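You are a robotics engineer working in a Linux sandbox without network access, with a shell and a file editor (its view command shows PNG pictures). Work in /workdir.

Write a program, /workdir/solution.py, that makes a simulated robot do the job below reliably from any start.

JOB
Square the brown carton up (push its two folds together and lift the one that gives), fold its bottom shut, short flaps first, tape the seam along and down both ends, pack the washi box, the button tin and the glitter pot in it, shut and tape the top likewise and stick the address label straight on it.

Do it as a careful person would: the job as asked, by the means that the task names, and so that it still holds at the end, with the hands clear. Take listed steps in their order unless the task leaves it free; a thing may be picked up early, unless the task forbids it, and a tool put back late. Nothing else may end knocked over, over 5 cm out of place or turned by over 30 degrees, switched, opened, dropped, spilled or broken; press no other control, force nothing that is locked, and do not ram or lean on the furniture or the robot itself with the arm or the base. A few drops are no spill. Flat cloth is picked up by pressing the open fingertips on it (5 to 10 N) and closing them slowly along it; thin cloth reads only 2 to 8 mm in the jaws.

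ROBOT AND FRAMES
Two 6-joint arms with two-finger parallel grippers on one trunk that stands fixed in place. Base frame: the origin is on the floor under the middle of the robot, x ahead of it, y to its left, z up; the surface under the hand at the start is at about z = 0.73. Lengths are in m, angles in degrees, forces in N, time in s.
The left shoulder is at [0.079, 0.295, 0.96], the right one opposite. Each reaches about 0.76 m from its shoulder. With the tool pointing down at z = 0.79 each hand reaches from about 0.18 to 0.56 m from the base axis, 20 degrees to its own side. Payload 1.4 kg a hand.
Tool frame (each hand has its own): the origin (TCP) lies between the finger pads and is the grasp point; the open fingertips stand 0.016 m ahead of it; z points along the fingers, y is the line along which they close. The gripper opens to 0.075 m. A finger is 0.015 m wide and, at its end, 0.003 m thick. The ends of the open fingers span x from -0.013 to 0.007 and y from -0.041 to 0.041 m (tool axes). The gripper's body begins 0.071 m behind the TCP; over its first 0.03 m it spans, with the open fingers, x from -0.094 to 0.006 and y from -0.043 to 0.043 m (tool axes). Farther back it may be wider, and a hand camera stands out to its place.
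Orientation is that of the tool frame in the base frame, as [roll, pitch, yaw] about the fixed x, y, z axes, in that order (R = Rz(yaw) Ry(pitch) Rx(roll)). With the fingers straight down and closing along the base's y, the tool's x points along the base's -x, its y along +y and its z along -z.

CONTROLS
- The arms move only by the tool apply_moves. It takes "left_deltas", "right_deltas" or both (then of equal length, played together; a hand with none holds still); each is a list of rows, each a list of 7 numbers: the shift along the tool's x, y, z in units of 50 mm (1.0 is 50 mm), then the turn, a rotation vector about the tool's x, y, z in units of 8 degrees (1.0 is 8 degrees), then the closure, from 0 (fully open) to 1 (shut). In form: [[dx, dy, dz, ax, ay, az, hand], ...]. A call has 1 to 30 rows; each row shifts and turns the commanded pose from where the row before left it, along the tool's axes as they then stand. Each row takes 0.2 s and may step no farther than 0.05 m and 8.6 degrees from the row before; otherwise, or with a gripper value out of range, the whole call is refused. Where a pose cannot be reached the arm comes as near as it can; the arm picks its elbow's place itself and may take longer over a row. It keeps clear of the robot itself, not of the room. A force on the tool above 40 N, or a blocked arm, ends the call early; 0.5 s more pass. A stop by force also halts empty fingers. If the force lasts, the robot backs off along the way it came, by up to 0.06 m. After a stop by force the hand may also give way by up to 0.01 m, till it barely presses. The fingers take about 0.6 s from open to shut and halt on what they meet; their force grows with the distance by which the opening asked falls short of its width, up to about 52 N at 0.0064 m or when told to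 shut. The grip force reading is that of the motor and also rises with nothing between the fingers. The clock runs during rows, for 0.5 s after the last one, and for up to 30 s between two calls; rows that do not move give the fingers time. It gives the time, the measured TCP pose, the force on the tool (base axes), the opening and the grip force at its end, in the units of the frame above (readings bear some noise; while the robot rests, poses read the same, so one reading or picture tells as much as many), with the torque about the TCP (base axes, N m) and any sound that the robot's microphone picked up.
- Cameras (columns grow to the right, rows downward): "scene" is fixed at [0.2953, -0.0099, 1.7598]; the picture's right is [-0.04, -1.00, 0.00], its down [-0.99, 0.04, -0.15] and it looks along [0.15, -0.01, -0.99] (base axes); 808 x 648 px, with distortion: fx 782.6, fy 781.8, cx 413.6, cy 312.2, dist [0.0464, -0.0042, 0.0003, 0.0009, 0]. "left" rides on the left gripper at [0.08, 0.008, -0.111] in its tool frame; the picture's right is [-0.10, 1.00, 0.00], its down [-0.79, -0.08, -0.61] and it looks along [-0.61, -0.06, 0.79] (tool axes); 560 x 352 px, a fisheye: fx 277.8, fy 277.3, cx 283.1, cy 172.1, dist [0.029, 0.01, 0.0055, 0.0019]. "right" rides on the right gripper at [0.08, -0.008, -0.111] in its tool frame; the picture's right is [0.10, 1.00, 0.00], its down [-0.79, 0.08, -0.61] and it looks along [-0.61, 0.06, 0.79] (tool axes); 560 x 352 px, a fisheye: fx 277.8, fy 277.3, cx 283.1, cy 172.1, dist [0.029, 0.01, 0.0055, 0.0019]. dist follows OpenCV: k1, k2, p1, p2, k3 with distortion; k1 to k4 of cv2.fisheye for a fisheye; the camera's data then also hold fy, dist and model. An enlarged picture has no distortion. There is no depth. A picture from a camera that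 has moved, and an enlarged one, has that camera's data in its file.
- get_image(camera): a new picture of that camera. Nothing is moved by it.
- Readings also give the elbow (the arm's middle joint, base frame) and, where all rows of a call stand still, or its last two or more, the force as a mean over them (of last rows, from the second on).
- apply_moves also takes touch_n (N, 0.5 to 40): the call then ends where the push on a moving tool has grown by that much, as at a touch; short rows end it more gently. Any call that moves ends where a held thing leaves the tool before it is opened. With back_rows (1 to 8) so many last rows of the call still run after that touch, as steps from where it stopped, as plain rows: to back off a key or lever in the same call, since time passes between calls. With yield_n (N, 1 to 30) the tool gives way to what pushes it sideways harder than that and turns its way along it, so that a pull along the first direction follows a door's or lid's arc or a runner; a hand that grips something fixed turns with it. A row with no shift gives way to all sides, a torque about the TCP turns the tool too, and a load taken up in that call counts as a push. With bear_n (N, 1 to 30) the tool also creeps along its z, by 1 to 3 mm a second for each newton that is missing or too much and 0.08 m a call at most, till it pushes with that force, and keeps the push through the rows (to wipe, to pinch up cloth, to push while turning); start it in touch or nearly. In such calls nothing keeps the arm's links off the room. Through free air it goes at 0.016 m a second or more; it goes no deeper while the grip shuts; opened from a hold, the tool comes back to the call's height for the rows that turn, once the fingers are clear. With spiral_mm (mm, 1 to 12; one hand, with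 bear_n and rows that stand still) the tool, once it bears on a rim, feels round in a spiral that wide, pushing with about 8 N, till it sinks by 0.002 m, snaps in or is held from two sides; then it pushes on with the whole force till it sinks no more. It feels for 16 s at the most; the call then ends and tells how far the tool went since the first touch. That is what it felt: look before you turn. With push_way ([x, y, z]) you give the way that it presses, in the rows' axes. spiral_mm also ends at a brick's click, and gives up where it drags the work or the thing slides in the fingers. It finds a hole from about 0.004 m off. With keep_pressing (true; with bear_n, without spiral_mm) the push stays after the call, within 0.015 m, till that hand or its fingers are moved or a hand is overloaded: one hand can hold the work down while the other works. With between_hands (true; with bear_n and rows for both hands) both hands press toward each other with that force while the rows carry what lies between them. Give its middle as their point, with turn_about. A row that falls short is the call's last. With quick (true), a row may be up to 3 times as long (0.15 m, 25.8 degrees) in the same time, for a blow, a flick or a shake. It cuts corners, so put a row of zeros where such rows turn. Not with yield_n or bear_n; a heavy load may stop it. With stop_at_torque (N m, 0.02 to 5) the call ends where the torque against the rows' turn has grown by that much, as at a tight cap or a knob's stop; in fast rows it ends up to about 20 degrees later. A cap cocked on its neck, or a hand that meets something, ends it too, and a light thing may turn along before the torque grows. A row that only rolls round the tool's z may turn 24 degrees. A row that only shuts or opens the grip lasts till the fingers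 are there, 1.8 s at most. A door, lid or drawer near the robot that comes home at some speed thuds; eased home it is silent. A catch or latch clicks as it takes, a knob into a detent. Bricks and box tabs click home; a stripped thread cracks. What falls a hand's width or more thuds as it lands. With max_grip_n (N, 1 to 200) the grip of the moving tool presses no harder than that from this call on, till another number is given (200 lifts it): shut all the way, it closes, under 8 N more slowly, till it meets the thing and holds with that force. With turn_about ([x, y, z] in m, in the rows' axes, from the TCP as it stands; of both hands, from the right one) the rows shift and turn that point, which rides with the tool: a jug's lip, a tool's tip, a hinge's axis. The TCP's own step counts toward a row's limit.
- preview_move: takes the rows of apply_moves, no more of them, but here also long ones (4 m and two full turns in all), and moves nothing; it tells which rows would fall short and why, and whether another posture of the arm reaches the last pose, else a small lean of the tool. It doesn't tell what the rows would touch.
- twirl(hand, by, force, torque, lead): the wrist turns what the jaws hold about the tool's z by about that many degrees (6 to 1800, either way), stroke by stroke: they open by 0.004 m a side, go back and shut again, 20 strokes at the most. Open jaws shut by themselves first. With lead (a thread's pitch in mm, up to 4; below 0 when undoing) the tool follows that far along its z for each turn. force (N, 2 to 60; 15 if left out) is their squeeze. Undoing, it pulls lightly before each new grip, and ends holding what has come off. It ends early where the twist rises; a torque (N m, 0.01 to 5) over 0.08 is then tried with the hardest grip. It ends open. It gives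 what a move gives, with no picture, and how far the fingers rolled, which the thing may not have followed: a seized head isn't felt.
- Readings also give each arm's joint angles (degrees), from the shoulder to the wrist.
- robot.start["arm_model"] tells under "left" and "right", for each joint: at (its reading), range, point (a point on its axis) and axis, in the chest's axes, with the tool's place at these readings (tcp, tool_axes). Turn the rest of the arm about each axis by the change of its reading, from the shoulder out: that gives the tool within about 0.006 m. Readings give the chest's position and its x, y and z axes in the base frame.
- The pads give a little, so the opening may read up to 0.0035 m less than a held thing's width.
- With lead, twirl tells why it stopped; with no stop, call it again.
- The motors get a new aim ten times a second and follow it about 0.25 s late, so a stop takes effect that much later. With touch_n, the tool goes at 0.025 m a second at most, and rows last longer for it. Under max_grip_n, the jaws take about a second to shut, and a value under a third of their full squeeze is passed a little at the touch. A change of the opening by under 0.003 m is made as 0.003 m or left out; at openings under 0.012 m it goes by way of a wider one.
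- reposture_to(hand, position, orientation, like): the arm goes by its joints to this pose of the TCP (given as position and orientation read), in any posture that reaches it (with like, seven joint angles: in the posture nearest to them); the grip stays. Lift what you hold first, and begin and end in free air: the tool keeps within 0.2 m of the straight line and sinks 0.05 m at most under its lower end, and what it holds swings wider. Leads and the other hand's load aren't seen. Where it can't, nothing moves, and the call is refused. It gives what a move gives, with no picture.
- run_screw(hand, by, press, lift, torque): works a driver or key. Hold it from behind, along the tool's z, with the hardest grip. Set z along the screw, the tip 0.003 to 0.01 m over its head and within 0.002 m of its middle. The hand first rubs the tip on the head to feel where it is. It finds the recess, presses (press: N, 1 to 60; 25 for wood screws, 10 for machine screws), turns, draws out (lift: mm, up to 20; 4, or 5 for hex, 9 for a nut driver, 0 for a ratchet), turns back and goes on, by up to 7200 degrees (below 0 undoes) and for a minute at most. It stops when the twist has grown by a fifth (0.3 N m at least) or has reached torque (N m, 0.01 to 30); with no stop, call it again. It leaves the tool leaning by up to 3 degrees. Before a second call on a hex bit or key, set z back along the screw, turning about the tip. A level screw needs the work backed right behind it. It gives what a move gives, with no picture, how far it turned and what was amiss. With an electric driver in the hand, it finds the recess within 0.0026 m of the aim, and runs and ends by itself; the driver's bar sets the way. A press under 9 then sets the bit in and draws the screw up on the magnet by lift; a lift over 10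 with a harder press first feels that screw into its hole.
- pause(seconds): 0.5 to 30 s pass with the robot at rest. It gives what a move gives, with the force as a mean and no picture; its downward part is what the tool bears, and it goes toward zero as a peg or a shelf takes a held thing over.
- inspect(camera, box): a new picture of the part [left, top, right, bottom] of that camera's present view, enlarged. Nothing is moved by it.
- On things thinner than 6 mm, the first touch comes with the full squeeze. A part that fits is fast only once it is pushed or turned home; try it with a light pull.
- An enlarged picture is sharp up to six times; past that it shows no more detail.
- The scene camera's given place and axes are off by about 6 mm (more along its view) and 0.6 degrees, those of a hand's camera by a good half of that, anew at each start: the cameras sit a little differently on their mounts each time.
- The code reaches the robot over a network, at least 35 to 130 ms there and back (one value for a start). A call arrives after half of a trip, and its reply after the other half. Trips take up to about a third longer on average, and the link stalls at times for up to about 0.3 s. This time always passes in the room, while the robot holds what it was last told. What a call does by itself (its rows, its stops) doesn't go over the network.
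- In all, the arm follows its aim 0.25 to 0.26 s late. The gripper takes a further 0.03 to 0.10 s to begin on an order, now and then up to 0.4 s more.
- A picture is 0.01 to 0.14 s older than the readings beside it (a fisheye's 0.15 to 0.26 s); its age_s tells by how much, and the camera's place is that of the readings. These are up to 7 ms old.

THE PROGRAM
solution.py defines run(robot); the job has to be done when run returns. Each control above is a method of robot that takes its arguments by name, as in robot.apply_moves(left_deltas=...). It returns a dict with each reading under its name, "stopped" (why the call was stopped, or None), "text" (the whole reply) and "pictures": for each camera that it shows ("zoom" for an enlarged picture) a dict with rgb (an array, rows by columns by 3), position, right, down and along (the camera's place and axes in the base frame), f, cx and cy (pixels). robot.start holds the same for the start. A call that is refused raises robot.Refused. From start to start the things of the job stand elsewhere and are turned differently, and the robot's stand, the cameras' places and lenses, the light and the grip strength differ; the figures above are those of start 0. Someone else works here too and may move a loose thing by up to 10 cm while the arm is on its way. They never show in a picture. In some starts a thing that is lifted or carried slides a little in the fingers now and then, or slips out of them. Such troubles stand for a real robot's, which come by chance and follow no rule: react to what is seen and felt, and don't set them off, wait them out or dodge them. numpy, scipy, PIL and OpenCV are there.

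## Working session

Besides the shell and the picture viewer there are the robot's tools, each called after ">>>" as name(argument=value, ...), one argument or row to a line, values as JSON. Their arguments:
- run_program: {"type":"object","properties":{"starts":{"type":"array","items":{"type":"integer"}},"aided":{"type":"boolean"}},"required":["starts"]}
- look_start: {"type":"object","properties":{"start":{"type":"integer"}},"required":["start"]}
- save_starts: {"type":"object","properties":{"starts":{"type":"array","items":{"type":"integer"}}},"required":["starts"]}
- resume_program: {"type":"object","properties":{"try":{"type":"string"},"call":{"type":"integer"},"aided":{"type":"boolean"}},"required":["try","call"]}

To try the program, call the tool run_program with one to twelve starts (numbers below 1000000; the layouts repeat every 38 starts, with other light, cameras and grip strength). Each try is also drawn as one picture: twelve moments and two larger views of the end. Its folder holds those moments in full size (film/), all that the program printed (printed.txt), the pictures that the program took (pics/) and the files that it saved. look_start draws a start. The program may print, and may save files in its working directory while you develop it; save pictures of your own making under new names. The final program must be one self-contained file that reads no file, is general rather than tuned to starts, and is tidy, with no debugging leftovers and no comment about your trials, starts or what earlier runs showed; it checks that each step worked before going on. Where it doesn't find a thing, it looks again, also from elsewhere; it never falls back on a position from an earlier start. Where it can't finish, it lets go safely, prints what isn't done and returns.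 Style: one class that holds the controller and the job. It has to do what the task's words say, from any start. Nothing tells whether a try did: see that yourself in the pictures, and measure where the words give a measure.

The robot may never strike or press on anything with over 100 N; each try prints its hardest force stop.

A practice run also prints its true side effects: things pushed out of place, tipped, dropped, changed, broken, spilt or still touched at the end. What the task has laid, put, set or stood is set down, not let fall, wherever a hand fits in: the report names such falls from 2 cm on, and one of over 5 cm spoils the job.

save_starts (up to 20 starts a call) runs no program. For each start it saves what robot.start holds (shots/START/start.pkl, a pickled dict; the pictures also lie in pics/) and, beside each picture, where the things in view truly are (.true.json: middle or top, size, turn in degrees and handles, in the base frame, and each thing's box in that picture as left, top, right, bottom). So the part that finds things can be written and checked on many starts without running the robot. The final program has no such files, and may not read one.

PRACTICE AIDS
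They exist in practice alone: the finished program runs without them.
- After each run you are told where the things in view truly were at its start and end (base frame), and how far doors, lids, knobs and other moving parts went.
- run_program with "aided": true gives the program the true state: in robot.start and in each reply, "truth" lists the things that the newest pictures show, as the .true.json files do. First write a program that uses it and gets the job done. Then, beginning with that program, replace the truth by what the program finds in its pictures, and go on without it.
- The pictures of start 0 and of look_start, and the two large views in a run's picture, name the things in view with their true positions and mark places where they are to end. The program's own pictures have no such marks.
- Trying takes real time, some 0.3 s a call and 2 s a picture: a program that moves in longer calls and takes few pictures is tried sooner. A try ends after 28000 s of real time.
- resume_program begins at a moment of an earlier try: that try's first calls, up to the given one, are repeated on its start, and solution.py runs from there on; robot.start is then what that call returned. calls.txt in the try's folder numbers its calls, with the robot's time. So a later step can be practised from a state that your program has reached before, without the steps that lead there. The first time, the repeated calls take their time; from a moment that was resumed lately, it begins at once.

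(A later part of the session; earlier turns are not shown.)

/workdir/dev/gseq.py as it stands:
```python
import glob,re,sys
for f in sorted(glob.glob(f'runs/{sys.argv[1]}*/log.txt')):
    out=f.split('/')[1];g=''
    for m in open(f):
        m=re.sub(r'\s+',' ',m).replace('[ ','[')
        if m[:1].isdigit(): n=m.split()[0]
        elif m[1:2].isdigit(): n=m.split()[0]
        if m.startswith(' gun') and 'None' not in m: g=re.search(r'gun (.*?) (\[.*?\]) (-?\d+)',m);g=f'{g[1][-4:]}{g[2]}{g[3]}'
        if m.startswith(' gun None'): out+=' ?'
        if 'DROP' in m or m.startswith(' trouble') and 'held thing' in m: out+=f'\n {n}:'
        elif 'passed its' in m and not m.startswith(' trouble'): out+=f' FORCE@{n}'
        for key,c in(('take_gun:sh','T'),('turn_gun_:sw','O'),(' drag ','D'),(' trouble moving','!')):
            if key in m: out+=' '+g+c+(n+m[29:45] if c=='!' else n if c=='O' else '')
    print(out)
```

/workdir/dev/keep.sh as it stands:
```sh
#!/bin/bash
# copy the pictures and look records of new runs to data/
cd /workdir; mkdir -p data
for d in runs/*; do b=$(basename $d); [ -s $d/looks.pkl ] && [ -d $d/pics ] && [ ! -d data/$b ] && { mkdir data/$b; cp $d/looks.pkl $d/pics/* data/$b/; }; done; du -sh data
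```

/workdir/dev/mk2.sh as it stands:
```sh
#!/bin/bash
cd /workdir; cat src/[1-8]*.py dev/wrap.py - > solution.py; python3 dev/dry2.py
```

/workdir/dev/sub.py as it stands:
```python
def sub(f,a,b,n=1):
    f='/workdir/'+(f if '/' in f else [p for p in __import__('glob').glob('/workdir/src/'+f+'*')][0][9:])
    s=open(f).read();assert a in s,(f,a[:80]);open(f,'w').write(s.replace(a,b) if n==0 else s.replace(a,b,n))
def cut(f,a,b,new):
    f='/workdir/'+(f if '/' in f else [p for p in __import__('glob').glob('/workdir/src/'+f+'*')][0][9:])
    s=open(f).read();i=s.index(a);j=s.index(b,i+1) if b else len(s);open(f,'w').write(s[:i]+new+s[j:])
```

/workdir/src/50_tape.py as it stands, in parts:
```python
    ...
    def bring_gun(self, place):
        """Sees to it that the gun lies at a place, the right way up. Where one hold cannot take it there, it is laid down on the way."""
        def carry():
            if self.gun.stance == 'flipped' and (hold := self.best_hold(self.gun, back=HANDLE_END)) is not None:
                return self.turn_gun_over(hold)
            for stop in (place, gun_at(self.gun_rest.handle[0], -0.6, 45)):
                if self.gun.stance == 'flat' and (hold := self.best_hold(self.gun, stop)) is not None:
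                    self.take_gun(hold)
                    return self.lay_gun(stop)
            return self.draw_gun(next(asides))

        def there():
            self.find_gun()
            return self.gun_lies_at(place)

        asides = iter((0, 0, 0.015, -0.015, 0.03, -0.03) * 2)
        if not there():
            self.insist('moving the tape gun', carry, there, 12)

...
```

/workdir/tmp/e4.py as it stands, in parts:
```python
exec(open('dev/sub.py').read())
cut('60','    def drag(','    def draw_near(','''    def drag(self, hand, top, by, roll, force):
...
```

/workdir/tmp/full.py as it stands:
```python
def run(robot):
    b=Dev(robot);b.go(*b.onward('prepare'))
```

>>> run_program(
  starts=[22,16],
  aided=true,
)

```text
start 22: the program ran to its end; ended at 719 s after 443 calls; force stops 0; side effects: none; picture: runs/157_start22/film.png
truly, at the start (base frame, m): brown carton middle [0.484, -0.094, 0.732], turned -91.0 degrees; washi box middle [0.57, 0.227, 0.75], turned -108.0 degrees; brown carton inside top [0.442, -0.094, 0.813], turned -91.0 degrees; button tin middle [0.664, 0.248, 0.752], turned -95.0 degrees; glitter pot middle [0.641, 0.162, 0.761], turned -105.0 degrees; address label middle [0.765, 0.175, 0.811], turned -105.0 degrees; brown carton left bottom flap middle [0.4, -0.063, 0.738], turned to 0.0 degrees (shut 90.0, open 0.0); brown carton front bottom flap middle [0.395, -0.093, 0.732], turned to 0.0 degrees (shut 90.0, open 0.0); brown carton back bottom flap middle [0.393, -0.253, 0.741], turned to 0.0 degrees (shut 90.0, open 0.0); brown carton left wall middle [0.485, -0.064, 0.738], turned to 2.0 degrees (shut 90.0, open 0.0); brown carton back wall middle [0.482, -0.254, 0.741], turned to 178.0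 degrees (shut 90.0, open 0.0); brown carton left top flap middle [0.57, -0.065, 0.738], turned to 0.0 degrees (shut 90.0, open 0.0); brown carton front top flap middle [0.573, -0.095, 0.732], turned to 0.0 degrees (shut 90.0, open 0.0); brown carton back top flap middle [0.571, -0.255, 0.741], turned to 0.0 degrees (shut 90.0, open 0.0)
truly, at the end (base frame, m): brown carton middle [0.383, -0.029, 0.859], turned -86.0 degrees; washi box middle [0.57, 0.227, 0.75], turned -108.0 degrees; brown carton inside top [0.465, -0.023, 0.901], turned -86.0 degrees; button tin middle [0.664, 0.248, 0.752], turned -95.0 degrees; glitter pot middle [0.641, 0.162, 0.761], turned -105.0 degrees; address label middle [0.765, 0.175, 0.811], turned -105.0 degrees; brown carton left bottom flap middle [0.457, 0.076, 0.944], turned to -0.0 degrees (shut 90.0, open 0.0); brown carton left wall middle [0.457, 0.076, 0.859], turned to 80.9 degrees (shut 90.0, open 0.0); brown carton front bottom flap middle [0.384, -0.029, 0.948], turned to 0.6 degrees (shut 90.0, open 0.0); brown carton left top flap middle [0.457, 0.076, 0.774], turned to 0.0 degrees (shut 90.0, open 0.0); brown carton front top flap middle [0.384, -0.029, 0.77], turned to 1.3 degrees (shut 90.0, open 0.0); brown carton back bottom flap middle [0.546, -0.043, 0.948], turned to 1.0 degrees (shut 90.0, open 0.0)
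truly, parts that move: brown carton left bottom flap turns from 90 (shut) to 0 (open) degrees: 0 at the start, 0 to 0 on the way, -0 at the end; brown carton front bottom flap turns from 90 (shut) to 0 (open) degrees: 0 at the start, 0 to 0.6 on the way, 0.6 at the end; brown carton back bottom flap turns from 90 (shut) to 0 (open) degrees: 0 at the start, -20 to 9.7 on the way, 1 at the end; brown carton left wall turns from 90 (shut) to 0 (open) degrees: 2 at the start, 2 to 135 on the way, 80.9 at the end; brown carton back wall turns from 90 (shut) to 0 (open) degrees: 178 at the start, 45 to 178 on the way, 99.1 at the end; brown carton left top flap turns from 90 (shut) to 0 (open) degrees: 0 at the start, 0 to 0 on the way, 0 at the end; brown carton front top flap turns from 90 (shut) to 0 (open) degrees: 0 at the start, 0 to 1.4 on the way, 1.3 at the end; brown carton back top flap turns from 90 (shut) to 0 (open) degrees: 0 at the start, 0 to 0 on the way, 0 at the end
ok 80 ok 74 ok 65 ok 89

start 16: the program ran to its end; ended at 976 s after 674 calls; force stops 0; side effects: none; picture: runs/157_start16/film.png
truly, at the start (base frame, m): brown carton middle [0.384, -0.13, 0.732], turned -91.0 degrees; washi box middle [0.348, 0.21, 0.75], turned -100.0 degrees; brown carton inside top [0.342, -0.129, 0.813], turned -91.0 degrees; button tin middle [0.438, 0.243, 0.752], turned -87.0 degrees; glitter pot middle [0.427, 0.154, 0.761], turned -97.0 degrees; address label middle [0.549, 0.184, 0.811], turned -97.0 degrees; brown carton left bottom flap middle [0.3, -0.098, 0.738], turned to 0.0 degrees (shut 90.0, open 0.0); brown carton front bottom flap middle [0.296, -0.128, 0.732], turned to 0.0 degrees (shut 90.0, open 0.0); brown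 carton left wall middle [0.385, -0.1, 0.738], turned to 2.0 degrees (shut 90.0, open 0.0); brown carton left top flap middle [0.47, -0.102, 0.738], turned to 0.0 degrees (shut 90.0, open 0.0); brown carton front top flap middle [0.473, -0.132, 0.732], turned to 0.0 degrees (shut 90.0, open 0.0); brown carton back bottom flap middle [0.292, -0.288, 0.741], turned to 0.0 degrees (shut 90.0, open 0.0); brown carton back wall middle [0.381, -0.29, 0.741], turned to 178.0 degrees (shut 90.0, open 0.0); brown carton back top flap middle [0.47, -0.292, 0.741], turned to 0.0 degrees (shut 90.0, open 0.0); card mat middle [0.477, 0.193, 0.733], turned -97.0 degrees; label feeder middle [0.574, 0.181, 0.773], turned -97.0 degrees
truly, at the end (base frame, m): brown carton middle [0.35, -0.105, 0.859], turned -86.0 degrees; washi box middle [0.348, 0.21, 0.75], turned -100.0 degrees; brown carton inside top [0.432, -0.099, 0.901], turned -86.0 degrees; button tin middle [0.438, 0.243, 0.752], turned -87.0 degrees; glitter pot middle [0.427, 0.154, 0.761], turned -97.0 degrees; address label middle [0.549, 0.184, 0.811], turned -97.0 degrees; brown carton left bottom flap middle [0.424, 0.005, 0.944], turned to -0.0 degrees (shut 90.0, open 0.0); brown carton left wall middle [0.424, 0.005, 0.859], turned to 84.7 degrees (shut 90.0, open 0.0); card mat middle [0.477, 0.193, 0.733], turned -97.0 degrees; brown carton front bottom flap middle [0.35, -0.105, 0.948], turned to 0.1 degrees (shut 90.0, open 0.0); brown carton left top flap middle [0.424, 0.005, 0.774], turned to 1.2 degrees (shut 90.0, open 0.0); label feeder middle [0.574, 0.181, 0.773], turned -97.0 degrees
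truly, parts that move: brown carton left bottom flap turns from 90 (shut) to 0 (open) degrees: 0 at the start, 0 to 0 on the way, -0 at the end; brown carton front bottom flap turns from 90 (shut) to 0 (open) degrees: 0 at the start, 0 to 0.1 on the way, 0.1 at the end; brown carton left wall turns from 90 (shut) to 0 (open) degrees: 2 at the start, 2 to 135 on the way, 84.7 at the end; brown carton left top flap turns from 90 (shut) to 0 (open) degrees: 0 at the start, 0 to 1.2 on the way, 1.2 at the end; brown carton front top flap turns from 90 (shut) to 0 (open) degrees: 0 at the start, 0 to 0.8 on the way, 0.8 at the end; brown carton back bottom flap turns from 90 (shut) to 0 (open) degrees: 0 at the start, -14.4 to 8.8 on the way, 0.9 at the end; brown carton back wall turns from 90 (shut) to 0 (open) degrees: 178 at the start, 45 to 178 on the way, 95.3 at the end; brown carton back top flap turns from 90 (shut) to 0 (open) degrees: 0 at the start, 0 to 0.3 on the way, 0.3 at the end
ok 34 ok 67 ok 281 ok 170
```

```bash
cd /workdir; python3 dev/gseq.py 157; dev/keep.sh; for s in 16 22; do grep -h "turn_gun_:" runs/157_start$s/log.txt | sed 's/\[ */[/g; s/  */ /g' | grep -B1 ":gr" | grep ":mo" | cut -c1-95; done
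```

```text
157_start16 flat[328 -557]6T flat[308 -653]23T flat[370 -641]40T flat[298 -653]22T
 178: roll[478 -456]109D ? roll[327 -620]80D flat[384 -633]67T flat[312 -648]23T
 270: roll[462 -469]101D roll[401 -477]103D roll[401 -477]103!334the fingertips m roll[396 -495]102D roll[473 -474]105D roll[473 -474]105!382the fingertips m roll[472 -487]105D ? roll[480 -575]81D roll[480 -575]81!436the fingertips m roll[480 -575]82D roll[526 -580]81D flat[575 -587]87D flat[425 -550]89T flat[310 -650]22T
 521: roll[463 -435]108D ? ? ? ? roll[401 -452]111D roll[401 -452]111!601the fingertips m roll[394 -470]107D ? roll[426 -558]87D flat[501 -573]75T
157_start22 flat[468 -461]-22T flat[391 -653]25T
 134: roll[538 -487]127D roll[471 -544]116D flat[577 -396]176T flat[401 -649]22T
 225: roll[523 -425]116D ? pped[319 -445]63O277 flat[396 -655]23T
 303: roll[517 -471]106D ? pped[466 -461]124O346 flat[410 -645]24T
 372: flat[671 -458]115D flat[531 -543]101T flat[399 -601]45T
6.8G	data
286 458 turn_gun_:mo r [378 -658 744] e [0 2 7] [1 -2 1] F [-5 3 8] o 22 m 23 
355 582 turn_gun_:mo r [376 -658 744] e [-3 1 6] [0 -1 1] F [-5 1 11] o 22 m 43 
```

```bash
cd /workdir; cat > tmp/e.py <<'E'
exec(open('dev/sub.py').read())
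sub('50',"iter((0, 0, 0.015, -0.015, 0.03, -0.03) * 2)","iter((0, -0.008, 0.01, 0, -0.02, 0.022) * 3)")
sub('50',"carry, there, 12)","carry, there, 18)")
E
python3 tmp/e.py; dev/mk2.sh < tmp/full.py; rm -rf data/0* ; df -h /workdir | tail -1
```

```text
eased call 35 right 4 [ 23.  63.  14.  96.  93. -67.] 1.014
eased call 38 right 6 [ 24.  56.  14. 100.  95. -66.] 1.027
eased call 74 left 6 [35. 58. 14. 80. 74. 36.] 1.044
eased call 131 right 8 [  -2.   48.   26.  105.   74. -104.] 0.994
eased call 195 right 8 [  -2.   48.   26.  105.   74. -104.] 0.994
eased call 203 left 6 [43. 84. 14. 44. 72. 54.] 1.029
eased call 203 left 6 [43. 84. 14. 44. 72. 54.] 1.029
eased call 204 right 7 [-36.  83.  14.  98.  51. -36.] 1.037
eased call 204 right 19 [-37.  70.  14. 112.  51. -38.] 1.114
eased call 256 right 10 [-36.  73.  14. 102.  45. -32.] 1.058
label left 0 0 20 -1 [ 470 -150] [215.   1.  70.]
dry ok 462 calls 887 s
/dev/vda        252G   22G   61G  26% /
```

>>> run_program(
  starts=[254,255,256,257,258,259,260,261,262,263,264,265],
  aided=true,
)

```text
start 254: the program ran to its end; ended at 1306 s after 723 calls; force stops 0; side effects: none; picture: runs/158_start254/film.png
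truly, at the start (base frame, m): brown carton middle [0.465, -0.049, 0.732], turned -92.0 degrees; washi box middle [0.589, 0.405, 0.75], turned 169.0 degrees; brown carton inside top [0.422, -0.048, 0.813], turned -92.0 degrees; button tin middle [0.621, 0.315, 0.752], turned -178.0 degrees; glitter pot middle [0.532, 0.327, 0.761], turned 172.0 degrees; address label middle [0.561, 0.205, 0.811], turned 172.0 degrees; brown carton left bottom flap middle [0.381, -0.017, 0.738], turned to 0.0 degrees (shut 90.0, open 0.0); brown carton front bottom flap middle [0.376, -0.047, 0.732], turned to 0.0 degrees (shut 90.0, open 0.0); brown carton back bottom flap middle [0.371, -0.206, 0.741], turned to 0.0 degrees (shut 90.0, open 0.0); brown carton left wall middle [0.466, -0.019, 0.738], turned to 2.0 degrees (shut 90.0, open 0.0); brown carton back wall middle [0.459, -0.209, 0.741], turned to 178.0 degrees (shut 90.0, open 0.0); brown carton left top flap middle [0.55, -0.022, 0.738], turned to 0.0 degrees (shut 90.0, open 0.0); brown carton front top flap middle [0.553, -0.052, 0.732], turned to 0.0 degrees (shut 90.0, open 0.0); brown carton back top flap middle [0.548, -0.212, 0.741], turned to 0.0 degrees (shut 90.0, open 0.0); label feeder middle [0.557, 0.179, 0.773], turned 172.0 degrees
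truly, at the end (base frame, m): brown carton middle [0.527, -0.128, 0.78], turned -75.0 degrees; glitter pot middle [0.411, -0.153, 0.758], turned 63.0 degrees; address label middle [0.418, -0.164, 0.83], turned -165.0 degrees; label feeder middle [0.557, 0.179, 0.773], turned 172.0 degrees; card mat middle [0.571, 0.276, 0.733], turned 172.0 degrees
truly, parts that move: brown carton left bottom flap turns from 90 (shut) to 0 (open) degrees: 0 at the start, 0 to 160.8 on the way, 89.7 at the end; brown carton front bottom flap turns from 90 (shut) to 0 (open) degrees: 0 at the start, -6.1 to 90.6 on the way, 90 at the end; brown carton back bottom flap turns from 90 (shut) to 0 (open) degrees: 0 at the start, -19 to 90.4 on the way, 90 at the end; brown carton left wall turns from 90 (shut) to 0 (open) degrees: 2 at the start, 2 to 135 on the way, 87.8 at the end; brown carton back wall turns from 90 (shut) to 0 (open) degrees: 178 at the start, 45 to 178 on the way, 92.2 at the end; brown carton left top flap turns from 90 (shut) to 0 (open) degrees: 0 at the start, 0 to 114.1 on the way, 90 at the end; brown carton front top flap turns from 90 (shut) to 0 (open) degrees: 0 at the start, -1.8 to 90.3 on the way, 90.2 at the end; brown carton back top flap turns from 90 (shut) to 0 (open) degrees: 0 at the start, -3.7 to 90.3 on the way, 90.2 at the end

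start 255: the program ran to its end; ended at 1000 s after 582 calls; force stops 0; side effects: none; picture: runs/158_start255/film.png
truly, at the start (base frame, m): washi box middle [0.71, 0.138, 0.75], turned 107.0 degrees; brown carton inside top [0.455, -0.198, 0.813], turned -81.0 degrees; button tin middle [0.646, 0.067, 0.752], turned 120.0 degrees; glitter pot middle [0.615, 0.151, 0.761], turned 110.0 degrees; address label middle [0.521, 0.069, 0.811], turned 110.0 degrees; brown carton left bottom flap middle [0.408, -0.176, 0.738], turned to 0.0 degrees (shut 90.0, open 0.0); brown carton front bottom flap middle [0.409, -0.206, 0.732], turned to 0.0 degrees (shut 90.0, open 0.0); brown carton left wall middle [0.491, -0.162, 0.738], turned to 2.0 degrees (shut 90.0, open 0.0); label feeder middle [0.496, 0.06, 0.773], turned 110.0 degrees; brown carton back bottom flap middle [0.435, -0.364, 0.741], turned to 0.0 degrees (shut 90.0, open 0.0); brown carton left top flap middle [0.575, -0.148, 0.738], turned to 0.0 degrees (shut 90.0, open 0.0); brown carton back wall middle [0.522, -0.349, 0.741], turned to 178.0 degrees (shut 90.0, open 0.0); brown carton front top flap middle [0.584, -0.177, 0.732], turned to 0.0 degrees (shut 90.0, open 0.0); card mat middle [0.588, 0.093, 0.733], turned 110.0 degrees
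truly, at the end (base frame, m): brown carton middle [0.358, -0.339, 0.78], turned 88.0 degrees; washi box middle [0.711, 0.139, 0.75], turned 107.0 degrees; brown carton inside top [0.44, -0.342, 0.738], turned 88.0 degrees; button tin middle [0.398, -0.138, 0.746], turned 3.0 degrees; glitter pot middle [0.615, 0.152, 0.761], turned 110.0 degrees; address label middle [0.521, 0.071, 0.811], turned 110.0 degrees; label feeder middle [0.497, 0.062, 0.773], turned 110.0 degrees
truly, parts that move: brown carton left bottom flap turns from 90 (shut) to 0 (open) degrees: 0 at the start, 0 to 165.3 on the way, 97.1 at the end; brown carton front bottom flap turns from 90 (shut) to 0 (open) degrees: 0 at the start, -1.5 to 90.5 on the way, 90.4 at the end; brown carton left wall turns from 90 (shut) to 0 (open) degrees: 2 at the start, 2 to 135 on the way, 87.6 at the end; brown carton back bottom flap turns from 90 (shut) to 0 (open) degrees: 0 at the start, -21.3 to 90.4 on the way, 90.3 at the end; brown carton left top flap turns from 90 (shut) to 0 (open) degrees: 0 at the start, 0 to 0 on the way, -0 at the end; brown carton back wall turns from 90 (shut) to 0 (open) degrees: 178 at the start, 45 to 178 on the way, 92.4 at the end; brown carton front top flap turns from 90 (shut) to 0 (open) degrees: 0 at the start, -6.1 to 8.2 on the way, 1 at the end; brown carton back top flap turns from 90 (shut) to 0 (open) degrees: 0 at the start, -2.6 to 8.9 on the way, -0.4 at the end
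STOP the button tin is not in the carton

start 256: the program ran to its end; ended at 1635 s after 856 calls; force stops 0; side effects: none; picture: runs/158_start256/film.png
truly, at the start (base frame, m): brown carton middle [0.471, -0.135, 0.732], turned -67.0 degrees; washi box middle [0.658, 0.101, 0.75], turned 71.0 degrees; brown carton inside top [0.432, -0.151, 0.813], turned -67.0 degrees; button tin middle [0.564, 0.081, 0.752], turned 84.0 degrees; glitter pot middle [0.588, 0.167, 0.761], turned 74.0 degrees; address label middle [0.464, 0.155, 0.811], turned 74.0 degrees; brown carton left bottom flap middle [0.381, -0.14, 0.738], turned to 0.0 degrees (shut 90.0, open 0.0); brown carton front bottom flap middle [0.389, -0.169, 0.732], turned to 0.0 degrees (shut 90.0, open 0.0); brown carton left wall middle [0.459, -0.107, 0.738], turned to 2.0 degrees (shut 90.0, open 0.0); brown carton back bottom flap middle [0.45, -0.317, 0.741], turned to 0.0 degrees (shut 90.0, open 0.0); brown carton back wall middle [0.532, -0.282, 0.741], turned to 178.0 degrees (shut 90.0, open 0.0); brown carton left top flap middle [0.538, -0.074, 0.738], turned to 0.0 degrees (shut 90.0, open 0.0); label feeder middle [0.439, 0.163, 0.773], turned 74.0 degrees; brown carton front top flap middle [0.553, -0.101, 0.732], turned to 0.0 degrees (shut 90.0, open 0.0); brown carton back top flap middle [0.614, -0.248, 0.741], turned to 0.0 degrees (shut 90.0, open 0.0); card mat middle [0.533, 0.136, 0.733], turned 74.0 degrees
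truly, at the end (base frame, m): brown carton middle [0.534, -0.128, 0.78], turned -75.0 degrees; washi box middle [0.473, -0.114, 0.751], turned 106.0 degrees; brown carton inside top [0.454, -0.148, 0.738], turned -75.0 degrees; glitter pot middle [0.419, -0.161, 0.758], turned 86.0 degrees; address label middle [0.423, -0.15, 0.83], turned 10.0 degrees; label feeder middle [0.438, 0.163, 0.773], turned 74.0 degrees; card mat middle [0.533, 0.136, 0.733], turned 74.0 degrees
truly, parts that move: brown carton left bottom flap turns from 90 (shut) to 0 (open) degrees: 0 at the start, 0 to 158.2 on the way, 89.7 at the end; brown carton front bottom flap turns from 90 (shut) to 0 (open) degrees: 0 at the start, 0 to 90.4 on the way, 90 at the end; brown carton left wall turns from 90 (shut) to 0 (open) degrees: 2 at the start, 2 to 135 on the way, 91.8 at the end; brown carton back bottom flap turns from 90 (shut) to 0 (open) degrees: 0 at the start, -19.3 to 90.5 on the way, 90 at the end; brown carton back wall turns from 90 (shut) to 0 (open) degrees: 178 at the start, 45 to 178 on the way, 88.2 at the end; brown carton left top flap turns from 90 (shut) to 0 (open) degrees: 0 at the start, -0.2 to 115.2 on the way, 89.9 at the end; brown carton front top flap turns from 90 (shut) to 0 (open) degrees: 0 at the start, -7.8 to 90.3 on the way, 90.1 at the end; brown carton back top flap turns from 90 (shut) to 0 (open) degrees: 0 at the start, -3.2 to 90.3 on the way, 90.2 at the end

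start 257: the program ran to its end; ended at 1878 s after 1092 calls; force stops 0; side effects: none; picture: runs/158_start257/film.png
truly, at the start (base frame, m): brown carton middle [0.422, -0.149, 0.732], turned -57.0 degrees; washi box middle [0.42, 0.312, 0.75], turned -168.0 degrees; brown carton inside top [0.387, -0.172, 0.813], turned -57.0 degrees; button tin middle [0.485, 0.241, 0.752], turned -155.0 degrees; glitter pot middle [0.398, 0.219, 0.761], turned -165.0 degrees; address label middle [0.471, 0.117, 0.811], turned -165.0 degrees; brown carton left bottom flap middle [0.334, -0.171, 0.738], turned to 0.0 degrees (shut 90.0, open 0.0); brown carton left wall middle [0.405, -0.124, 0.738], turned to 2.0 degrees (shut 90.0, open 0.0); brown carton front bottom flap middle [0.348, -0.198, 0.732], turned to 0.0 degrees (shut 90.0, open 0.0); card mat middle [0.453, 0.187, 0.733], turned -165.0 degrees; label feeder middle [0.477, 0.092, 0.773], turned -165.0 degrees; brown carton left top flap middle [0.476, -0.077, 0.738], turned to 0.0 degrees (shut 90.0, open 0.0); brown carton front top flap middle [0.496, -0.1, 0.732], turned to 0.0 degrees (shut 90.0, open 0.0); brown carton back bottom flap middle [0.436, -0.332, 0.741], turned to 0.0 degrees (shut 90.0, open 0.0); brown carton back wall middle [0.51, -0.283, 0.741], turned to 178.0 degrees (shut 90.0, open 0.0); brown carton back top flap middle [0.584, -0.234, 0.741], turned to 0.0 degrees (shut 90.0, open 0.0)
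truly, at the end (base frame, m): brown carton middle [0.53, -0.161, 0.78], turned -74.0 degrees; glitter pot middle [0.434, -0.192, 0.754], turned 91.0 degrees; address label middle [0.494, -0.173, 0.83], turned -164.0 degrees; card mat middle [0.453, 0.186, 0.733], turned -166.0 degrees; label feeder middle [0.478, 0.092, 0.773], turned -166.0 degrees
truly, parts that move: brown carton left bottom flap turns from 90 (shut) to 0 (open) degrees: 0 at the start, 0 to 157.9 on the way, 89.7 at the end; brown carton left wall turns from 90 (shut) to 0 (open) degrees: 2 at the start, 2 to 135 on the way, 87.8 at the end; brown carton front bottom flap turns from 90 (shut) to 0 (open) degrees: 0 at the start, -1.6 to 90.7 on the way, 90 at the end; brown carton left top flap turns from 90 (shut) to 0 (open) degrees: 0 at the start, 0 to 124.8 on the way, 90 at the end; brown carton front top flap turns from 90 (shut) to 0 (open) degrees: 0 at the start, -3.4 to 90.3 on the way, 90.3 at the end; brown carton back bottom flap turns from 90 (shut) to 0 (open) degrees: 0 at the start, -22.5 to 90.7 on the way, 90 at the end; brown carton back wall turns from 90 (shut) to 0 (open) degrees: 178 at the start, 45 to 178 on the way, 92.2 at the end; brown carton back top flap turns from 90 (shut) to 0 (open) degrees: 0 at the start, -3.3 to 90.3 on the way, 90.3 at the end

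start 258: the program ran to its end; ended at 1419 s after 765 calls; force stops 0; side effects: none; picture: runs/158_start258/film.png
truly, at the start (base frame, m): washi box middle [0.624, 0.291, 0.75], turned 108.0 degrees; brown carton inside top [0.447, -0.052, 0.813], turned -109.0 degrees; button tin middle [0.561, 0.218, 0.752], turned 121.0 degrees; glitter pot middle [0.528, 0.302, 0.761], turned 111.0 degrees; address label middle [0.436, 0.217, 0.811], turned 111.0 degrees; brown carton front bottom flap middle [0.403, -0.037, 0.732], turned to 0.0 degrees (shut 90.0, open 0.0); brown carton left bottom flap middle [0.416, -0.01, 0.738], turned to 0.0 degrees (shut 90.0, open 0.0); brown carton back bottom flap middle [0.351, -0.189, 0.741], turned to 0.0 degrees (shut 90.0, open 0.0); label feeder middle [0.411, 0.208, 0.773], turned 111.0 degrees; brown carton left wall middle [0.496, -0.037, 0.738], turned to 2.0 degrees (shut 90.0, open 0.0); brown carton back wall middle [0.436, -0.217, 0.741], turned to 178.0 degrees (shut 90.0, open 0.0); card mat middle [0.503, 0.244, 0.733], turned 111.0 degrees; brown carton left top flap middle [0.577, -0.064, 0.738], turned to 0.0 degrees (shut 90.0, open 0.0); brown carton front top flap middle [0.571, -0.094, 0.732], turned to 0.0 degrees (shut 90.0, open 0.0); brown carton back top flap middle [0.52, -0.245, 0.741], turned to 0.0 degrees (shut 90.0, open 0.0)
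truly, at the end (base frame, m): brown carton middle [0.552, -0.13, 0.78], turned -88.0 degrees; washi box middle [0.472, -0.113, 0.75], turned -89.0 degrees; brown carton inside top [0.47, -0.133, 0.738], turned -88.0 degrees; address label middle [0.427, -0.143, 0.83], turned 175.0 degrees; label feeder middle [0.412, 0.207, 0.773], turned 111.0 degrees; card mat middle [0.503, 0.243, 0.733], turned 111.0 degrees
truly, parts that move: brown carton front bottom flap turns from 90 (shut) to 0 (open) degrees: 0 at the start, -5.2 to 90.7 on the way, 90 at the end; brown carton left bottom flap turns from 90 (shut) to 0 (open) degrees: 0 at the start, 0 to 158.1 on the way, 89.7 at the end; brown carton back bottom flap turns from 90 (shut) to 0 (open) degrees: 0 at the start, -19.6 to 90.6 on the way, 90 at the end; brown carton left wall turns from 90 (shut) to 0 (open) degrees: 2 at the start, 2 to 135 on the way, 90.3 at the end; brown carton back wall turns from 90 (shut) to 0 (open) degrees: 178 at the start, 45 to 178 on the way, 89.7 at the end; brown carton left top flap turns from 90 (shut) to 0 (open) degrees: 0 at the start, 0 to 113.1 on the way, 89.9 at the end; brown carton front top flap turns from 90 (shut) to 0 (open) degrees: 0 at the start, -2.3 to 90.3 on the way, 90.2 at the end; brown carton back top flap turns from 90 (shut) to 0 (open) degrees: 0 at the start, -1.2 to 90.3 on the way, 90.2 at the end

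start 259: the program ran to its end; ended at 1533 s after 865 calls; force stops 0; side effects: none; picture: runs/158_start259/film.png
truly, at the start (base frame, m): brown carton middle [0.526, -0.19, 0.732], turned -94.0 degrees; washi box middle [0.49, 0.266, 0.75], turned -178.0 degrees; brown carton inside top [0.484, -0.187, 0.813], turned -94.0 degrees; button tin middle [0.543, 0.186, 0.752], turned -165.0 degrees; glitter pot middle [0.453, 0.178, 0.761], turned -175.0 degrees; address label middle [0.508, 0.065, 0.811], turned -175.0 degrees; brown carton left bottom flap middle [0.444, -0.154, 0.738], turned to 0.0 degrees (shut 90.0, open 0.0); brown carton front bottom flap middle [0.438, -0.184, 0.732], turned to 0.0 degrees (shut 90.0, open 0.0); brown carton back bottom flap middle [0.425, -0.343, 0.741], turned to 0.0 degrees (shut 90.0, open 0.0); card mat middle [0.502, 0.137, 0.733], turned -175.0 degrees; brown carton left wall middle [0.529, -0.16, 0.738], turned to 2.0 degrees (shut 90.0, open 0.0); label feeder middle [0.51, 0.039, 0.773], turned -175.0 degrees; brown carton back wall middle [0.514, -0.35, 0.741], turned to 178.0 degrees (shut 90.0, open 0.0); brown carton left top flap middle [0.613, -0.167, 0.738], turned to 0.0 degrees (shut 90.0, open 0.0); brown carton front top flap middle [0.615, -0.197, 0.732], turned to 0.0 degrees (shut 90.0, open 0.0); brown carton back top flap middle [0.603, -0.357, 0.741], turned to 0.0 degrees (shut 90.0, open 0.0)
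truly, at the end (base frame, m): brown carton middle [0.546, -0.189, 0.78], turned -75.0 degrees; glitter pot middle [0.438, -0.215, 0.758], turned -18.0 degrees; address label middle [0.514, -0.201, 0.83], turned -164.0 degrees; card mat middle [0.503, 0.139, 0.733], turned -175.0 degrees; label feeder middle [0.512, 0.044, 0.773], turned -176.0 degrees
truly, parts that move: brown carton left bottom flap turns from 90 (shut) to 0 (open) degrees: 0 at the start, 0 to 160.9 on the way, 89.7 at the end; brown carton front bottom flap turns from 90 (shut) to 0 (open) degrees: 0 at the start, -0.3 to 90.5 on the way, 90 at the end; brown carton back bottom flap turns from 90 (shut) to 0 (open) degrees: 0 at the start, -17.9 to 90.4 on the way, 90 at the end; brown carton left wall turns from 90 (shut) to 0 (open) degrees: 2 at the start, 2 to 135 on the way, 87.9 at the end; brown carton back wall turns from 90 (shut) to 0 (open) degrees: 178 at the start, 45 to 178 on the way, 92.1 at the end; brown carton left top flap turns from 90 (shut) to 0 (open) degrees: 0 at the start, 0 to 113.2 on the way, 90 at the end; brown carton front top flap turns from 90 (shut) to 0 (open) degrees: 0 at the start, -4.1 to 90.3 on the way, 90.3 at the end; brown carton back top flap turns from 90 (shut) to 0 (open) degrees: 0 at the start, -1.9 to 90.3 on the way, 90.2 at the end

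start 260: the program ran to its end; ended at 1693 s after 919 calls; force stops 0; side effects: none; picture: runs/158_start260/film.png
truly, at the start (base frame, m): brown carton middle [0.434, -0.145, 0.732], turned -90.0 degrees; washi box middle [0.524, 0.318, 0.75], turned -168.0 degrees; brown carton inside top [0.391, -0.145, 0.813], turned -90.0 degrees; button tin middle [0.59, 0.248, 0.752], turned -155.0 degrees; glitter pot middle [0.503, 0.225, 0.761], turned -165.0 degrees; address label middle [0.577, 0.124, 0.811], turned -165.0 degrees; brown carton left bottom flap middle [0.349, -0.115, 0.738], turned to 0.0 degrees (shut 90.0, open 0.0); brown carton front bottom flap middle [0.345, -0.145, 0.732], turned to 0.0 degrees (shut 90.0, open 0.0); brown carton left wall middle [0.434, -0.115, 0.738], turned to 2.0 degrees (shut 90.0, open 0.0); brown carton left top flap middle [0.518, -0.115, 0.738], turned to 0.0 degrees (shut 90.0, open 0.0); brown carton front top flap middle [0.522, -0.145, 0.732], turned to 0.0 degrees (shut 90.0, open 0.0); brown carton back bottom flap middle [0.345, -0.305, 0.741], turned to 0.0 degrees (shut 90.0, open 0.0); brown carton back wall middle [0.434, -0.305, 0.741], turned to 178.0 degrees (shut 90.0, open 0.0); brown carton back top flap middle [0.522, -0.305, 0.741], turned to 0.0 degrees (shut 90.0, open 0.0); label feeder middle [0.584, 0.098, 0.773], turned -165.0 degrees; card mat middle [0.558, 0.193, 0.733], turned -165.0 degrees
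truly, at the end (base frame, m): brown carton middle [0.521, -0.151, 0.78], turned -74.0 degrees; glitter pot middle [0.413, -0.185, 0.759], turned 104.0 degrees; address label middle [0.468, -0.155, 0.83], turned -159.0 degrees
truly, parts that move: brown carton left bottom flap turns from 90 (shut) to 0 (open) degrees: 0 at the start, 0 to 154.4 on the way, 89.7 at the end; brown carton front bottom flap turns from 90 (shut) to 0 (open) degrees: 0 at the start, -1.5 to 90.4 on the way, 90 at the end; brown carton left wall turns from 90 (shut) to 0 (open) degrees: 2 at the start, 2 to 135 on the way, 91.6 at the end; brown carton left top flap turns from 90 (shut) to 0 (open) degrees: 0 at the start, 0 to 110.6 on the way, 89.9 at the end; brown carton front top flap turns from 90 (shut) to 0 (open) degrees: 0 at the start, -3.7 to 90.3 on the way, 90.2 at the end; brown carton back bottom flap turns from 90 (shut) to 0 (open) degrees: 0 at the start, -20.4 to 90.4 on the way, 90 at the end; brown carton back wall turns from 90 (shut) to 0 (open) degrees: 178 at the start, 45 to 178 on the way, 88.4 at the end; brown carton back top flap turns from 90 (shut) to 0 (open) degrees: 0 at the start, -1.2 to 90.3 on the way, 90.2 at the end

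start 261: the program ran to its end; ended at 1363 s after 745 calls; force stops 0; side effects: none; picture: runs/158_start261/film.png
truly, at the start (base frame, m): brown carton middle [0.482, -0.089, 0.732], turned -76.0 degrees; washi box middle [0.673, 0.278, 0.75], turned 117.0 degrees; brown carton inside top [0.441, -0.099, 0.813], turned -76.0 degrees; button tin middle [0.622, 0.196, 0.752], turned 130.0 degrees; glitter pot middle [0.577, 0.274, 0.761], turned 120.0 degrees; address label middle [0.498, 0.177, 0.811], turned 120.0 degrees; brown carton left bottom flap middle [0.392, -0.081, 0.738], turned to 0.0 degrees (shut 90.0, open 0.0); brown carton front bottom flap middle [0.396, -0.111, 0.732], turned to 0.0 degrees (shut 90.0, open 0.0); brown carton left wall middle [0.474, -0.06, 0.738], turned to 2.0 degrees (shut 90.0, open 0.0); brown carton back bottom flap middle [0.436, -0.266, 0.741], turned to 0.0 degrees (shut 90.0, open 0.0); label feeder middle [0.476, 0.164, 0.773], turned 120.0 degrees; brown carton left top flap middle [0.556, -0.038, 0.738], turned to 0.0 degrees (shut 90.0, open 0.0); brown carton back wall middle [0.522, -0.244, 0.741], turned to 178.0 degrees (shut 90.0, open 0.0); brown carton front top flap middle [0.568, -0.067, 0.732], turned to 0.0 degrees (shut 90.0, open 0.0); brown carton back top flap middle [0.608, -0.221, 0.741], turned to 0.0 degrees (shut 90.0, open 0.0); card mat middle [0.561, 0.213, 0.733], turned 120.0 degrees
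truly, at the end (base frame, m): brown carton middle [0.56, -0.149, 0.78], turned -93.0 degrees; washi box middle [0.508, -0.123, 0.751], turned -96.0 degrees; address label middle [0.441, -0.146, 0.83], turned 176.0 degrees; label feeder middle [0.476, 0.164, 0.773], turned 120.0 degrees; card mat middle [0.561, 0.213, 0.733], turned 120.0 degrees
truly, parts that move: brown carton left bottom flap turns from 90 (shut) to 0 (open) degrees: 0 at the start, 0 to 161.4 on the way, 89.7 at the end; brown carton front bottom flap turns from 90 (shut) to 0 (open) degrees: 0 at the start, -2.2 to 90.5 on the way, 90 at the end; brown carton left wall turns from 90 (shut) to 0 (open) degrees: 2 at the start, 2 to 135 on the way, 87.9 at the end; brown carton back bottom flap turns from 90 (shut) to 0 (open) degrees: 0 at the start, -11.5 to 90.4 on the way, 90 at the end; brown carton left top flap turns from 90 (shut) to 0 (open) degrees: 0 at the start, 0 to 110.8 on the way, 89.9 at the end; brown carton back wall turns from 90 (shut) to 0 (open) degrees: 178 at the start, 45 to 178 on the way, 92.1 at the end; brown carton front top flap turns from 90 (shut) to 0 (open) degrees: 0 at the start, -1.7 to 90.3 on the way, 90.2 at the end; brown carton back top flap turns from 90 (shut) to 0 (open) degrees: 0 at the start, -5.3 to 90.3 on the way, 90.2 at the end

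start 262: the program ran to its end; ended at 2132 s after 1002 calls; force stops 4, the hardest at 47 N; side effects: none; picture: runs/158_start262/film.png
truly, at the start (base frame, m): brown carton middle [0.463, -0.236, 0.732], turned -88.0 degrees; washi box middle [0.615, 0.149, 0.75], turned 87.0 degrees; brown carton inside top [0.421, -0.238, 0.813], turned -88.0 degrees; button tin middle [0.53, 0.104, 0.752], turned 100.0 degrees; glitter pot middle [0.53, 0.194, 0.761], turned 90.0 degrees; address label middle [0.413, 0.15, 0.811], turned 90.0 degrees; brown carton left bottom flap middle [0.377, -0.209, 0.738], turned to 0.0 degrees (shut 90.0, open 0.0); brown carton front bottom flap middle [0.375, -0.239, 0.732], turned to 0.0 degrees (shut 90.0, open 0.0); brown carton left wall middle [0.462, -0.206, 0.738], turned to 2.0 degrees (shut 90.0, open 0.0); label feeder middle [0.387, 0.15, 0.773], turned 90.0 degrees; brown carton back bottom flap middle [0.38, -0.399, 0.741], turned to 0.0 degrees (shut 90.0, open 0.0); brown carton left top flap middle [0.547, -0.203, 0.738], turned to 0.0 degrees (shut 90.0, open 0.0); brown carton front top flap middle [0.552, -0.233, 0.732], turned to 0.0 degrees (shut 90.0, open 0.0); brown carton back wall middle [0.469, -0.396, 0.741], turned to 178.0 degrees (shut 90.0, open 0.0); card mat middle [0.485, 0.149, 0.733], turned 90.0 degrees; brown carton back top flap middle [0.558, -0.393, 0.741], turned to 0.0 degrees (shut 90.0, open 0.0)
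truly, at the end (base frame, m): brown carton middle [0.575, -0.335, 0.78], turned -84.0 degrees; washi box middle [0.517, -0.307, 0.751], turned 99.0 degrees; address label middle [0.413, 0.15, 0.811], turned 90.0 degrees; label feeder middle [0.387, 0.15, 0.773], turned 90.0 degrees; card mat middle [0.485, 0.149, 0.733], turned 90.0 degrees
truly, parts that move: brown carton left bottom flap turns from 90 (shut) to 0 (open) degrees: 0 at the start, 0 to 156.6 on the way, 89.7 at the end; brown carton front bottom flap turns from 90 (shut) to 0 (open) degrees: 0 at the start, -2.5 to 90.5 on the way, 90 at the end; brown carton left wall turns from 90 (shut) to 0 (open) degrees: 2 at the start, 2 to 135 on the way, 88.2 at the end; brown carton back bottom flap turns from 90 (shut) to 0 (open) degrees: 0 at the start, -12.7 to 90.5 on the way, 90 at the end; brown carton left top flap turns from 90 (shut) to 0 (open) degrees: 0 at the start, -0.4 to 129.4 on the way, 90 at the end; brown carton front top flap turns from 90 (shut) to 0 (open) degrees: 0 at the start, -6.2 to 90.3 on the way, 89.7 at the end; brown carton back wall turns from 90 (shut) to 0 (open) degrees: 178 at the start, 45 to 178 on the way, 91.8 at the end; brown carton back top flap turns from 90 (shut) to 0 (open) degrees: 0 at the start, -5.4 to 90.3 on the way, 90.3 at the end
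STOP sticking the label on did not work

start 263: the program ran to its end; ended at 1752 s after 936 calls; force stops 0; side effects: none; picture: runs/158_start263/film.png
truly, at the start (base frame, m): brown carton middle [0.434, -0.107, 0.732], turned -63.0 degrees; washi box middle [0.671, 0.209, 0.75], turned 91.0 degrees; brown carton inside top [0.396, -0.126, 0.813], turned -63.0 degrees; button tin middle [0.59, 0.158, 0.752], turned 104.0 degrees; glitter pot middle [0.583, 0.247, 0.761], turned 94.0 degrees; address label middle [0.469, 0.194, 0.811], turned 94.0 degrees; label feeder middle [0.444, 0.192, 0.773], turned 94.0 degrees; brown carton left bottom flap middle [0.344, -0.118, 0.738], turned to 0.0 degrees (shut 90.0, open 0.0); card mat middle [0.541, 0.199, 0.733], turned 94.0 degrees; brown carton front bottom flap middle [0.354, -0.147, 0.732], turned to 0.0 degrees (shut 90.0, open 0.0); brown carton left wall middle [0.42, -0.08, 0.738], turned to 2.0 degrees (shut 90.0, open 0.0); brown carton left top flap middle [0.496, -0.042, 0.738], turned to 0.0 degrees (shut 90.0, open 0.0); brown carton back bottom flap middle [0.426, -0.289, 0.741], turned to 0.0 degrees (shut 90.0, open 0.0); brown carton front top flap middle [0.513, -0.067, 0.732], turned to 0.0 degrees (shut 90.0, open 0.0); brown carton back wall middle [0.506, -0.249, 0.741], turned to 178.0 degrees (shut 90.0, open 0.0); brown carton back top flap middle [0.585, -0.209, 0.741], turned to 0.0 degrees (shut 90.0, open 0.0)
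truly, at the end (base frame, m): brown carton middle [0.508, -0.099, 0.78], turned -42.0 degrees; washi box middle [0.46, -0.126, 0.75], turned -41.0 degrees; brown carton inside top [0.453, -0.16, 0.738], turned -42.0 degrees; address label middle [0.437, -0.185, 0.83], turned 46.0 degrees; label feeder middle [0.444, 0.192, 0.773], turned 94.0 degrees; card mat middle [0.542, 0.2, 0.733], turned 94.0 degrees
truly, parts that move: brown carton left bottom flap turns from 90 (shut) to 0 (open) degrees: 0 at the start, 0 to 161.4 on the way, 89.7 at the end; brown carton front bottom flap turns from 90 (shut) to 0 (open) degrees: 0 at the start, -3.5 to 91 on the way, 90 at the end; brown carton left wall turns from 90 (shut) to 0 (open) degrees: 2 at the start, 2 to 135 on the way, 87.7 at the end; brown carton left top flap turns from 90 (shut) to 0 (open) degrees: 0 at the start, 0 to 113.1 on the way, 89.9 at the end; brown carton back bottom flap turns from 90 (shut) to 0 (open) degrees: 0 at the start, -17 to 90.8 on the way, 90 at the end; brown carton front top flap turns from 90 (shut) to 0 (open) degrees: 0 at the start, -1.6 to 90.3 on the way, 90.2 at the end; brown carton back wall turns from 90 (shut) to 0 (open) degrees: 178 at the start, 45 to 178 on the way, 92.3 at the end; brown carton back top flap turns from 90 (shut) to 0 (open) degrees: 0 at the start, -2.9 to 90.3 on the way, 90.2 at the end

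start 264: the program ran to its end; ended at 1658 s after 926 calls; force stops 0; side effects: none; picture: runs/158_start264/film.png
truly, at the start (base frame, m): brown carton middle [0.434, -0.037, 0.732], turned -89.0 degrees; washi box middle [0.34, 0.211, 0.75], turned -95.0 degrees; brown carton inside top [0.392, -0.037, 0.813], turned -89.0 degrees; button tin middle [0.427, 0.253, 0.752], turned -82.0 degrees; glitter pot middle [0.424, 0.163, 0.761], turned -92.0 degrees; address label middle [0.542, 0.204, 0.811], turned -92.0 degrees; brown carton left bottom flap middle [0.349, -0.008, 0.738], turned to 0.0 degrees (shut 90.0, open 0.0); brown carton front bottom flap middle [0.345, -0.038, 0.732], turned to 0.0 degrees (shut 90.0, open 0.0); brown carton back bottom flap middle [0.347, -0.198, 0.741], turned to 0.0 degrees (shut 90.0, open 0.0); brown carton left wall middle [0.434, -0.007, 0.738], turned to 2.0 degrees (shut 90.0, open 0.0); brown carton back wall middle [0.436, -0.197, 0.741], turned to 178.0 degrees (shut 90.0, open 0.0); brown carton left top flap middle [0.519, -0.006, 0.738], turned to 0.0 degrees (shut 90.0, open 0.0); brown carton front top flap middle [0.523, -0.036, 0.732], turned to 0.0 degrees (shut 90.0, open 0.0); card mat middle [0.47, 0.206, 0.733], turned -92.0 degrees; brown carton back top flap middle [0.525, -0.196, 0.741], turned to 0.0 degrees (shut 90.0, open 0.0); label feeder middle [0.568, 0.203, 0.773], turned -92.0 degrees
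truly, at the end (base frame, m): brown carton middle [0.493, -0.107, 0.78], turned -67.0 degrees; brown carton inside top [0.418, -0.139, 0.738], turned -67.0 degrees; glitter pot middle [0.368, -0.158, 0.754], turned 109.0 degrees; address label middle [0.386, -0.154, 0.83], turned -156.0 degrees; card mat middle [0.47, 0.207, 0.733], turned -92.0 degrees; label feeder middle [0.568, 0.203, 0.773], turned -92.0 degrees; brown carton left wall middle [0.375, -0.038, 0.78], turned to 87.9 degrees (shut 90.0, open 0.0); brown carton left top flap middle [0.393, -0.075, 0.824], turned to 89.9 degrees (shut 90.0, open 0.0)
truly, parts that move: brown carton left bottom flap turns from 90 (shut) to 0 (open) degrees: 0 at the start, 0 to 163.6 on the way, 89.7 at the end; brown carton front bottom flap turns from 90 (shut) to 0 (open) degrees: 0 at the start, -1.5 to 90.5 on the way, 90 at the end; brown carton back bottom flap turns from 90 (shut) to 0 (open) degrees: 0 at the start, -18.4 to 90.4 on the way, 90 at the end; brown carton left wall turns from 90 (shut) to 0 (open) degrees: 2 at the start, 2 to 135 on the way, 87.9 at the end; brown carton back wall turns from 90 (shut) to 0 (open) degrees: 178 at the start, 45 to 178 on the way, 92.1 at the end; brown carton left top flap turns from 90 (shut) to 0 (open) degrees: 0 at the start, 0 to 117.1 on the way, 89.9 at the end; brown carton front top flap turns from 90 (shut) to 0 (open) degrees: 0 at the start, -7.3 to 90.3 on the way, 90.2 at the end; brown carton back top flap turns from 90 (shut) to 0 (open) degrees: 0 at the start, -5.4 to 90.3 on the way, 90.1 at the end

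start 265: the program ran to its end; ended at 728 s after 431 calls; force stops 0; side effects: none; picture: runs/158_start265/film.png
truly, at the start (base frame, m): brown carton middle [0.388, -0.04, 0.732], turned -112.0 degrees; washi box middle [0.453, 0.176, 0.75], turned -15.0 degrees; brown carton inside top [0.349, -0.025, 0.813], turned -112.0 degrees; button tin middle [0.425, 0.269, 0.752], turned -2.0 degrees; glitter pot middle [0.514, 0.251, 0.761], turned -12.0 degrees; address label middle [0.493, 0.374, 0.811], turned -12.0 degrees; label feeder middle [0.498, 0.4, 0.773], turned -12.0 degrees; card mat middle [0.478, 0.304, 0.733], turned -12.0 degrees; brown carton left bottom flap middle [0.32, 0.019, 0.738], turned to 0.0 degrees (shut 90.0, open 0.0); brown carton front bottom flap middle [0.305, -0.007, 0.732], turned to 0.0 degrees (shut 90.0, open 0.0); brown carton left wall middle [0.399, -0.012, 0.738], turned to 2.0 degrees (shut 90.0, open 0.0); brown carton back bottom flap middle [0.246, -0.156, 0.741], turned to 0.0 degrees (shut 90.0, open 0.0); brown carton back wall middle [0.328, -0.189, 0.741], turned to 178.0 degrees (shut 90.0, open 0.0); brown carton right bottom flap middle [0.238, -0.185, 0.735], turned to -0.0 degrees (shut 90.0, open 0.0); brown carton right wall middle [0.317, -0.217, 0.735], turned to 2.0 degrees (shut 90.0, open 0.0); brown carton left top flap middle [0.478, -0.044, 0.738], turned to 0.0 degrees (shut 90.0, open 0.0)
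truly, at the end (base frame, m): brown carton middle [0.334, -0.126, 0.859], turned -71.0 degrees; washi box middle [0.453, 0.176, 0.75], turned -15.0 degrees; brown carton inside top [0.412, -0.1, 0.901], turned -71.0 degrees; button tin middle [0.425, 0.269, 0.752], turned -2.0 degrees; glitter pot middle [0.514, 0.251, 0.761], turned -12.0 degrees; address label middle [0.493, 0.374, 0.811], turned -12.0 degrees; brown carton left wall middle [0.376, 0.004, 0.859], turned to 88.4 degrees (shut 90.0, open 0.0); label feeder middle [0.498, 0.4, 0.773], turned -12.0 degrees; card mat middle [0.478, 0.304, 0.733], turned -12.0 degrees; brown carton left bottom flap middle [0.388, -0.034, 0.895], turned to 101.0 degrees (shut 90.0, open 0.0); brown carton left top flap middle [0.376, 0.004, 0.774], turned to -0.0 degrees (shut 90.0, open 0.0); brown carton front bottom flap middle [0.373, -0.113, 0.907], turned to 90.3 degrees (shut 90.0, open 0.0); brown carton back bottom flap middle [0.452, -0.09, 0.908], turned to 88.1 degrees (shut 90.0, open 0.0)
truly, parts that move: brown carton left bottom flap turns from 90 (shut) to 0 (open) degrees: 0 at the start, 0 to 166.4 on the way, 101 at the end; brown carton front bottom flap turns from 90 (shut) to 0 (open) degrees: 0 at the start, -6.5 to 90.7 on the way, 90.3 at the end; brown carton left wall turns from 90 (shut) to 0 (open) degrees: 2 at the start, 2 to 135 on the way, 88.4 at the end; brown carton back bottom flap turns from 90 (shut) to 0 (open) degrees: 0 at the start, -20.7 to 90.8 on the way, 88.1 at the end; brown carton back wall turns from 90 (shut) to 0 (open) degrees: 178 at the start, 45 to 178 on the way, 91.6 at the end; brown carton right bottom flap turns from 90 (shut) to 0 (open) degrees: -0 at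 the start, -0 to 148.5 on the way, 90.4 at the end; brown carton right wall turns from 90 (shut) to 0 (open) degrees: 2 at the start, 2 to 135 on the way, 88.4 at the end; brown carton left top flap turns from 90 (shut) to 0 (open) degrees: 0 at the start, 0 to 0 on the way, -0 at the end
STOP the tape gun was not found
```

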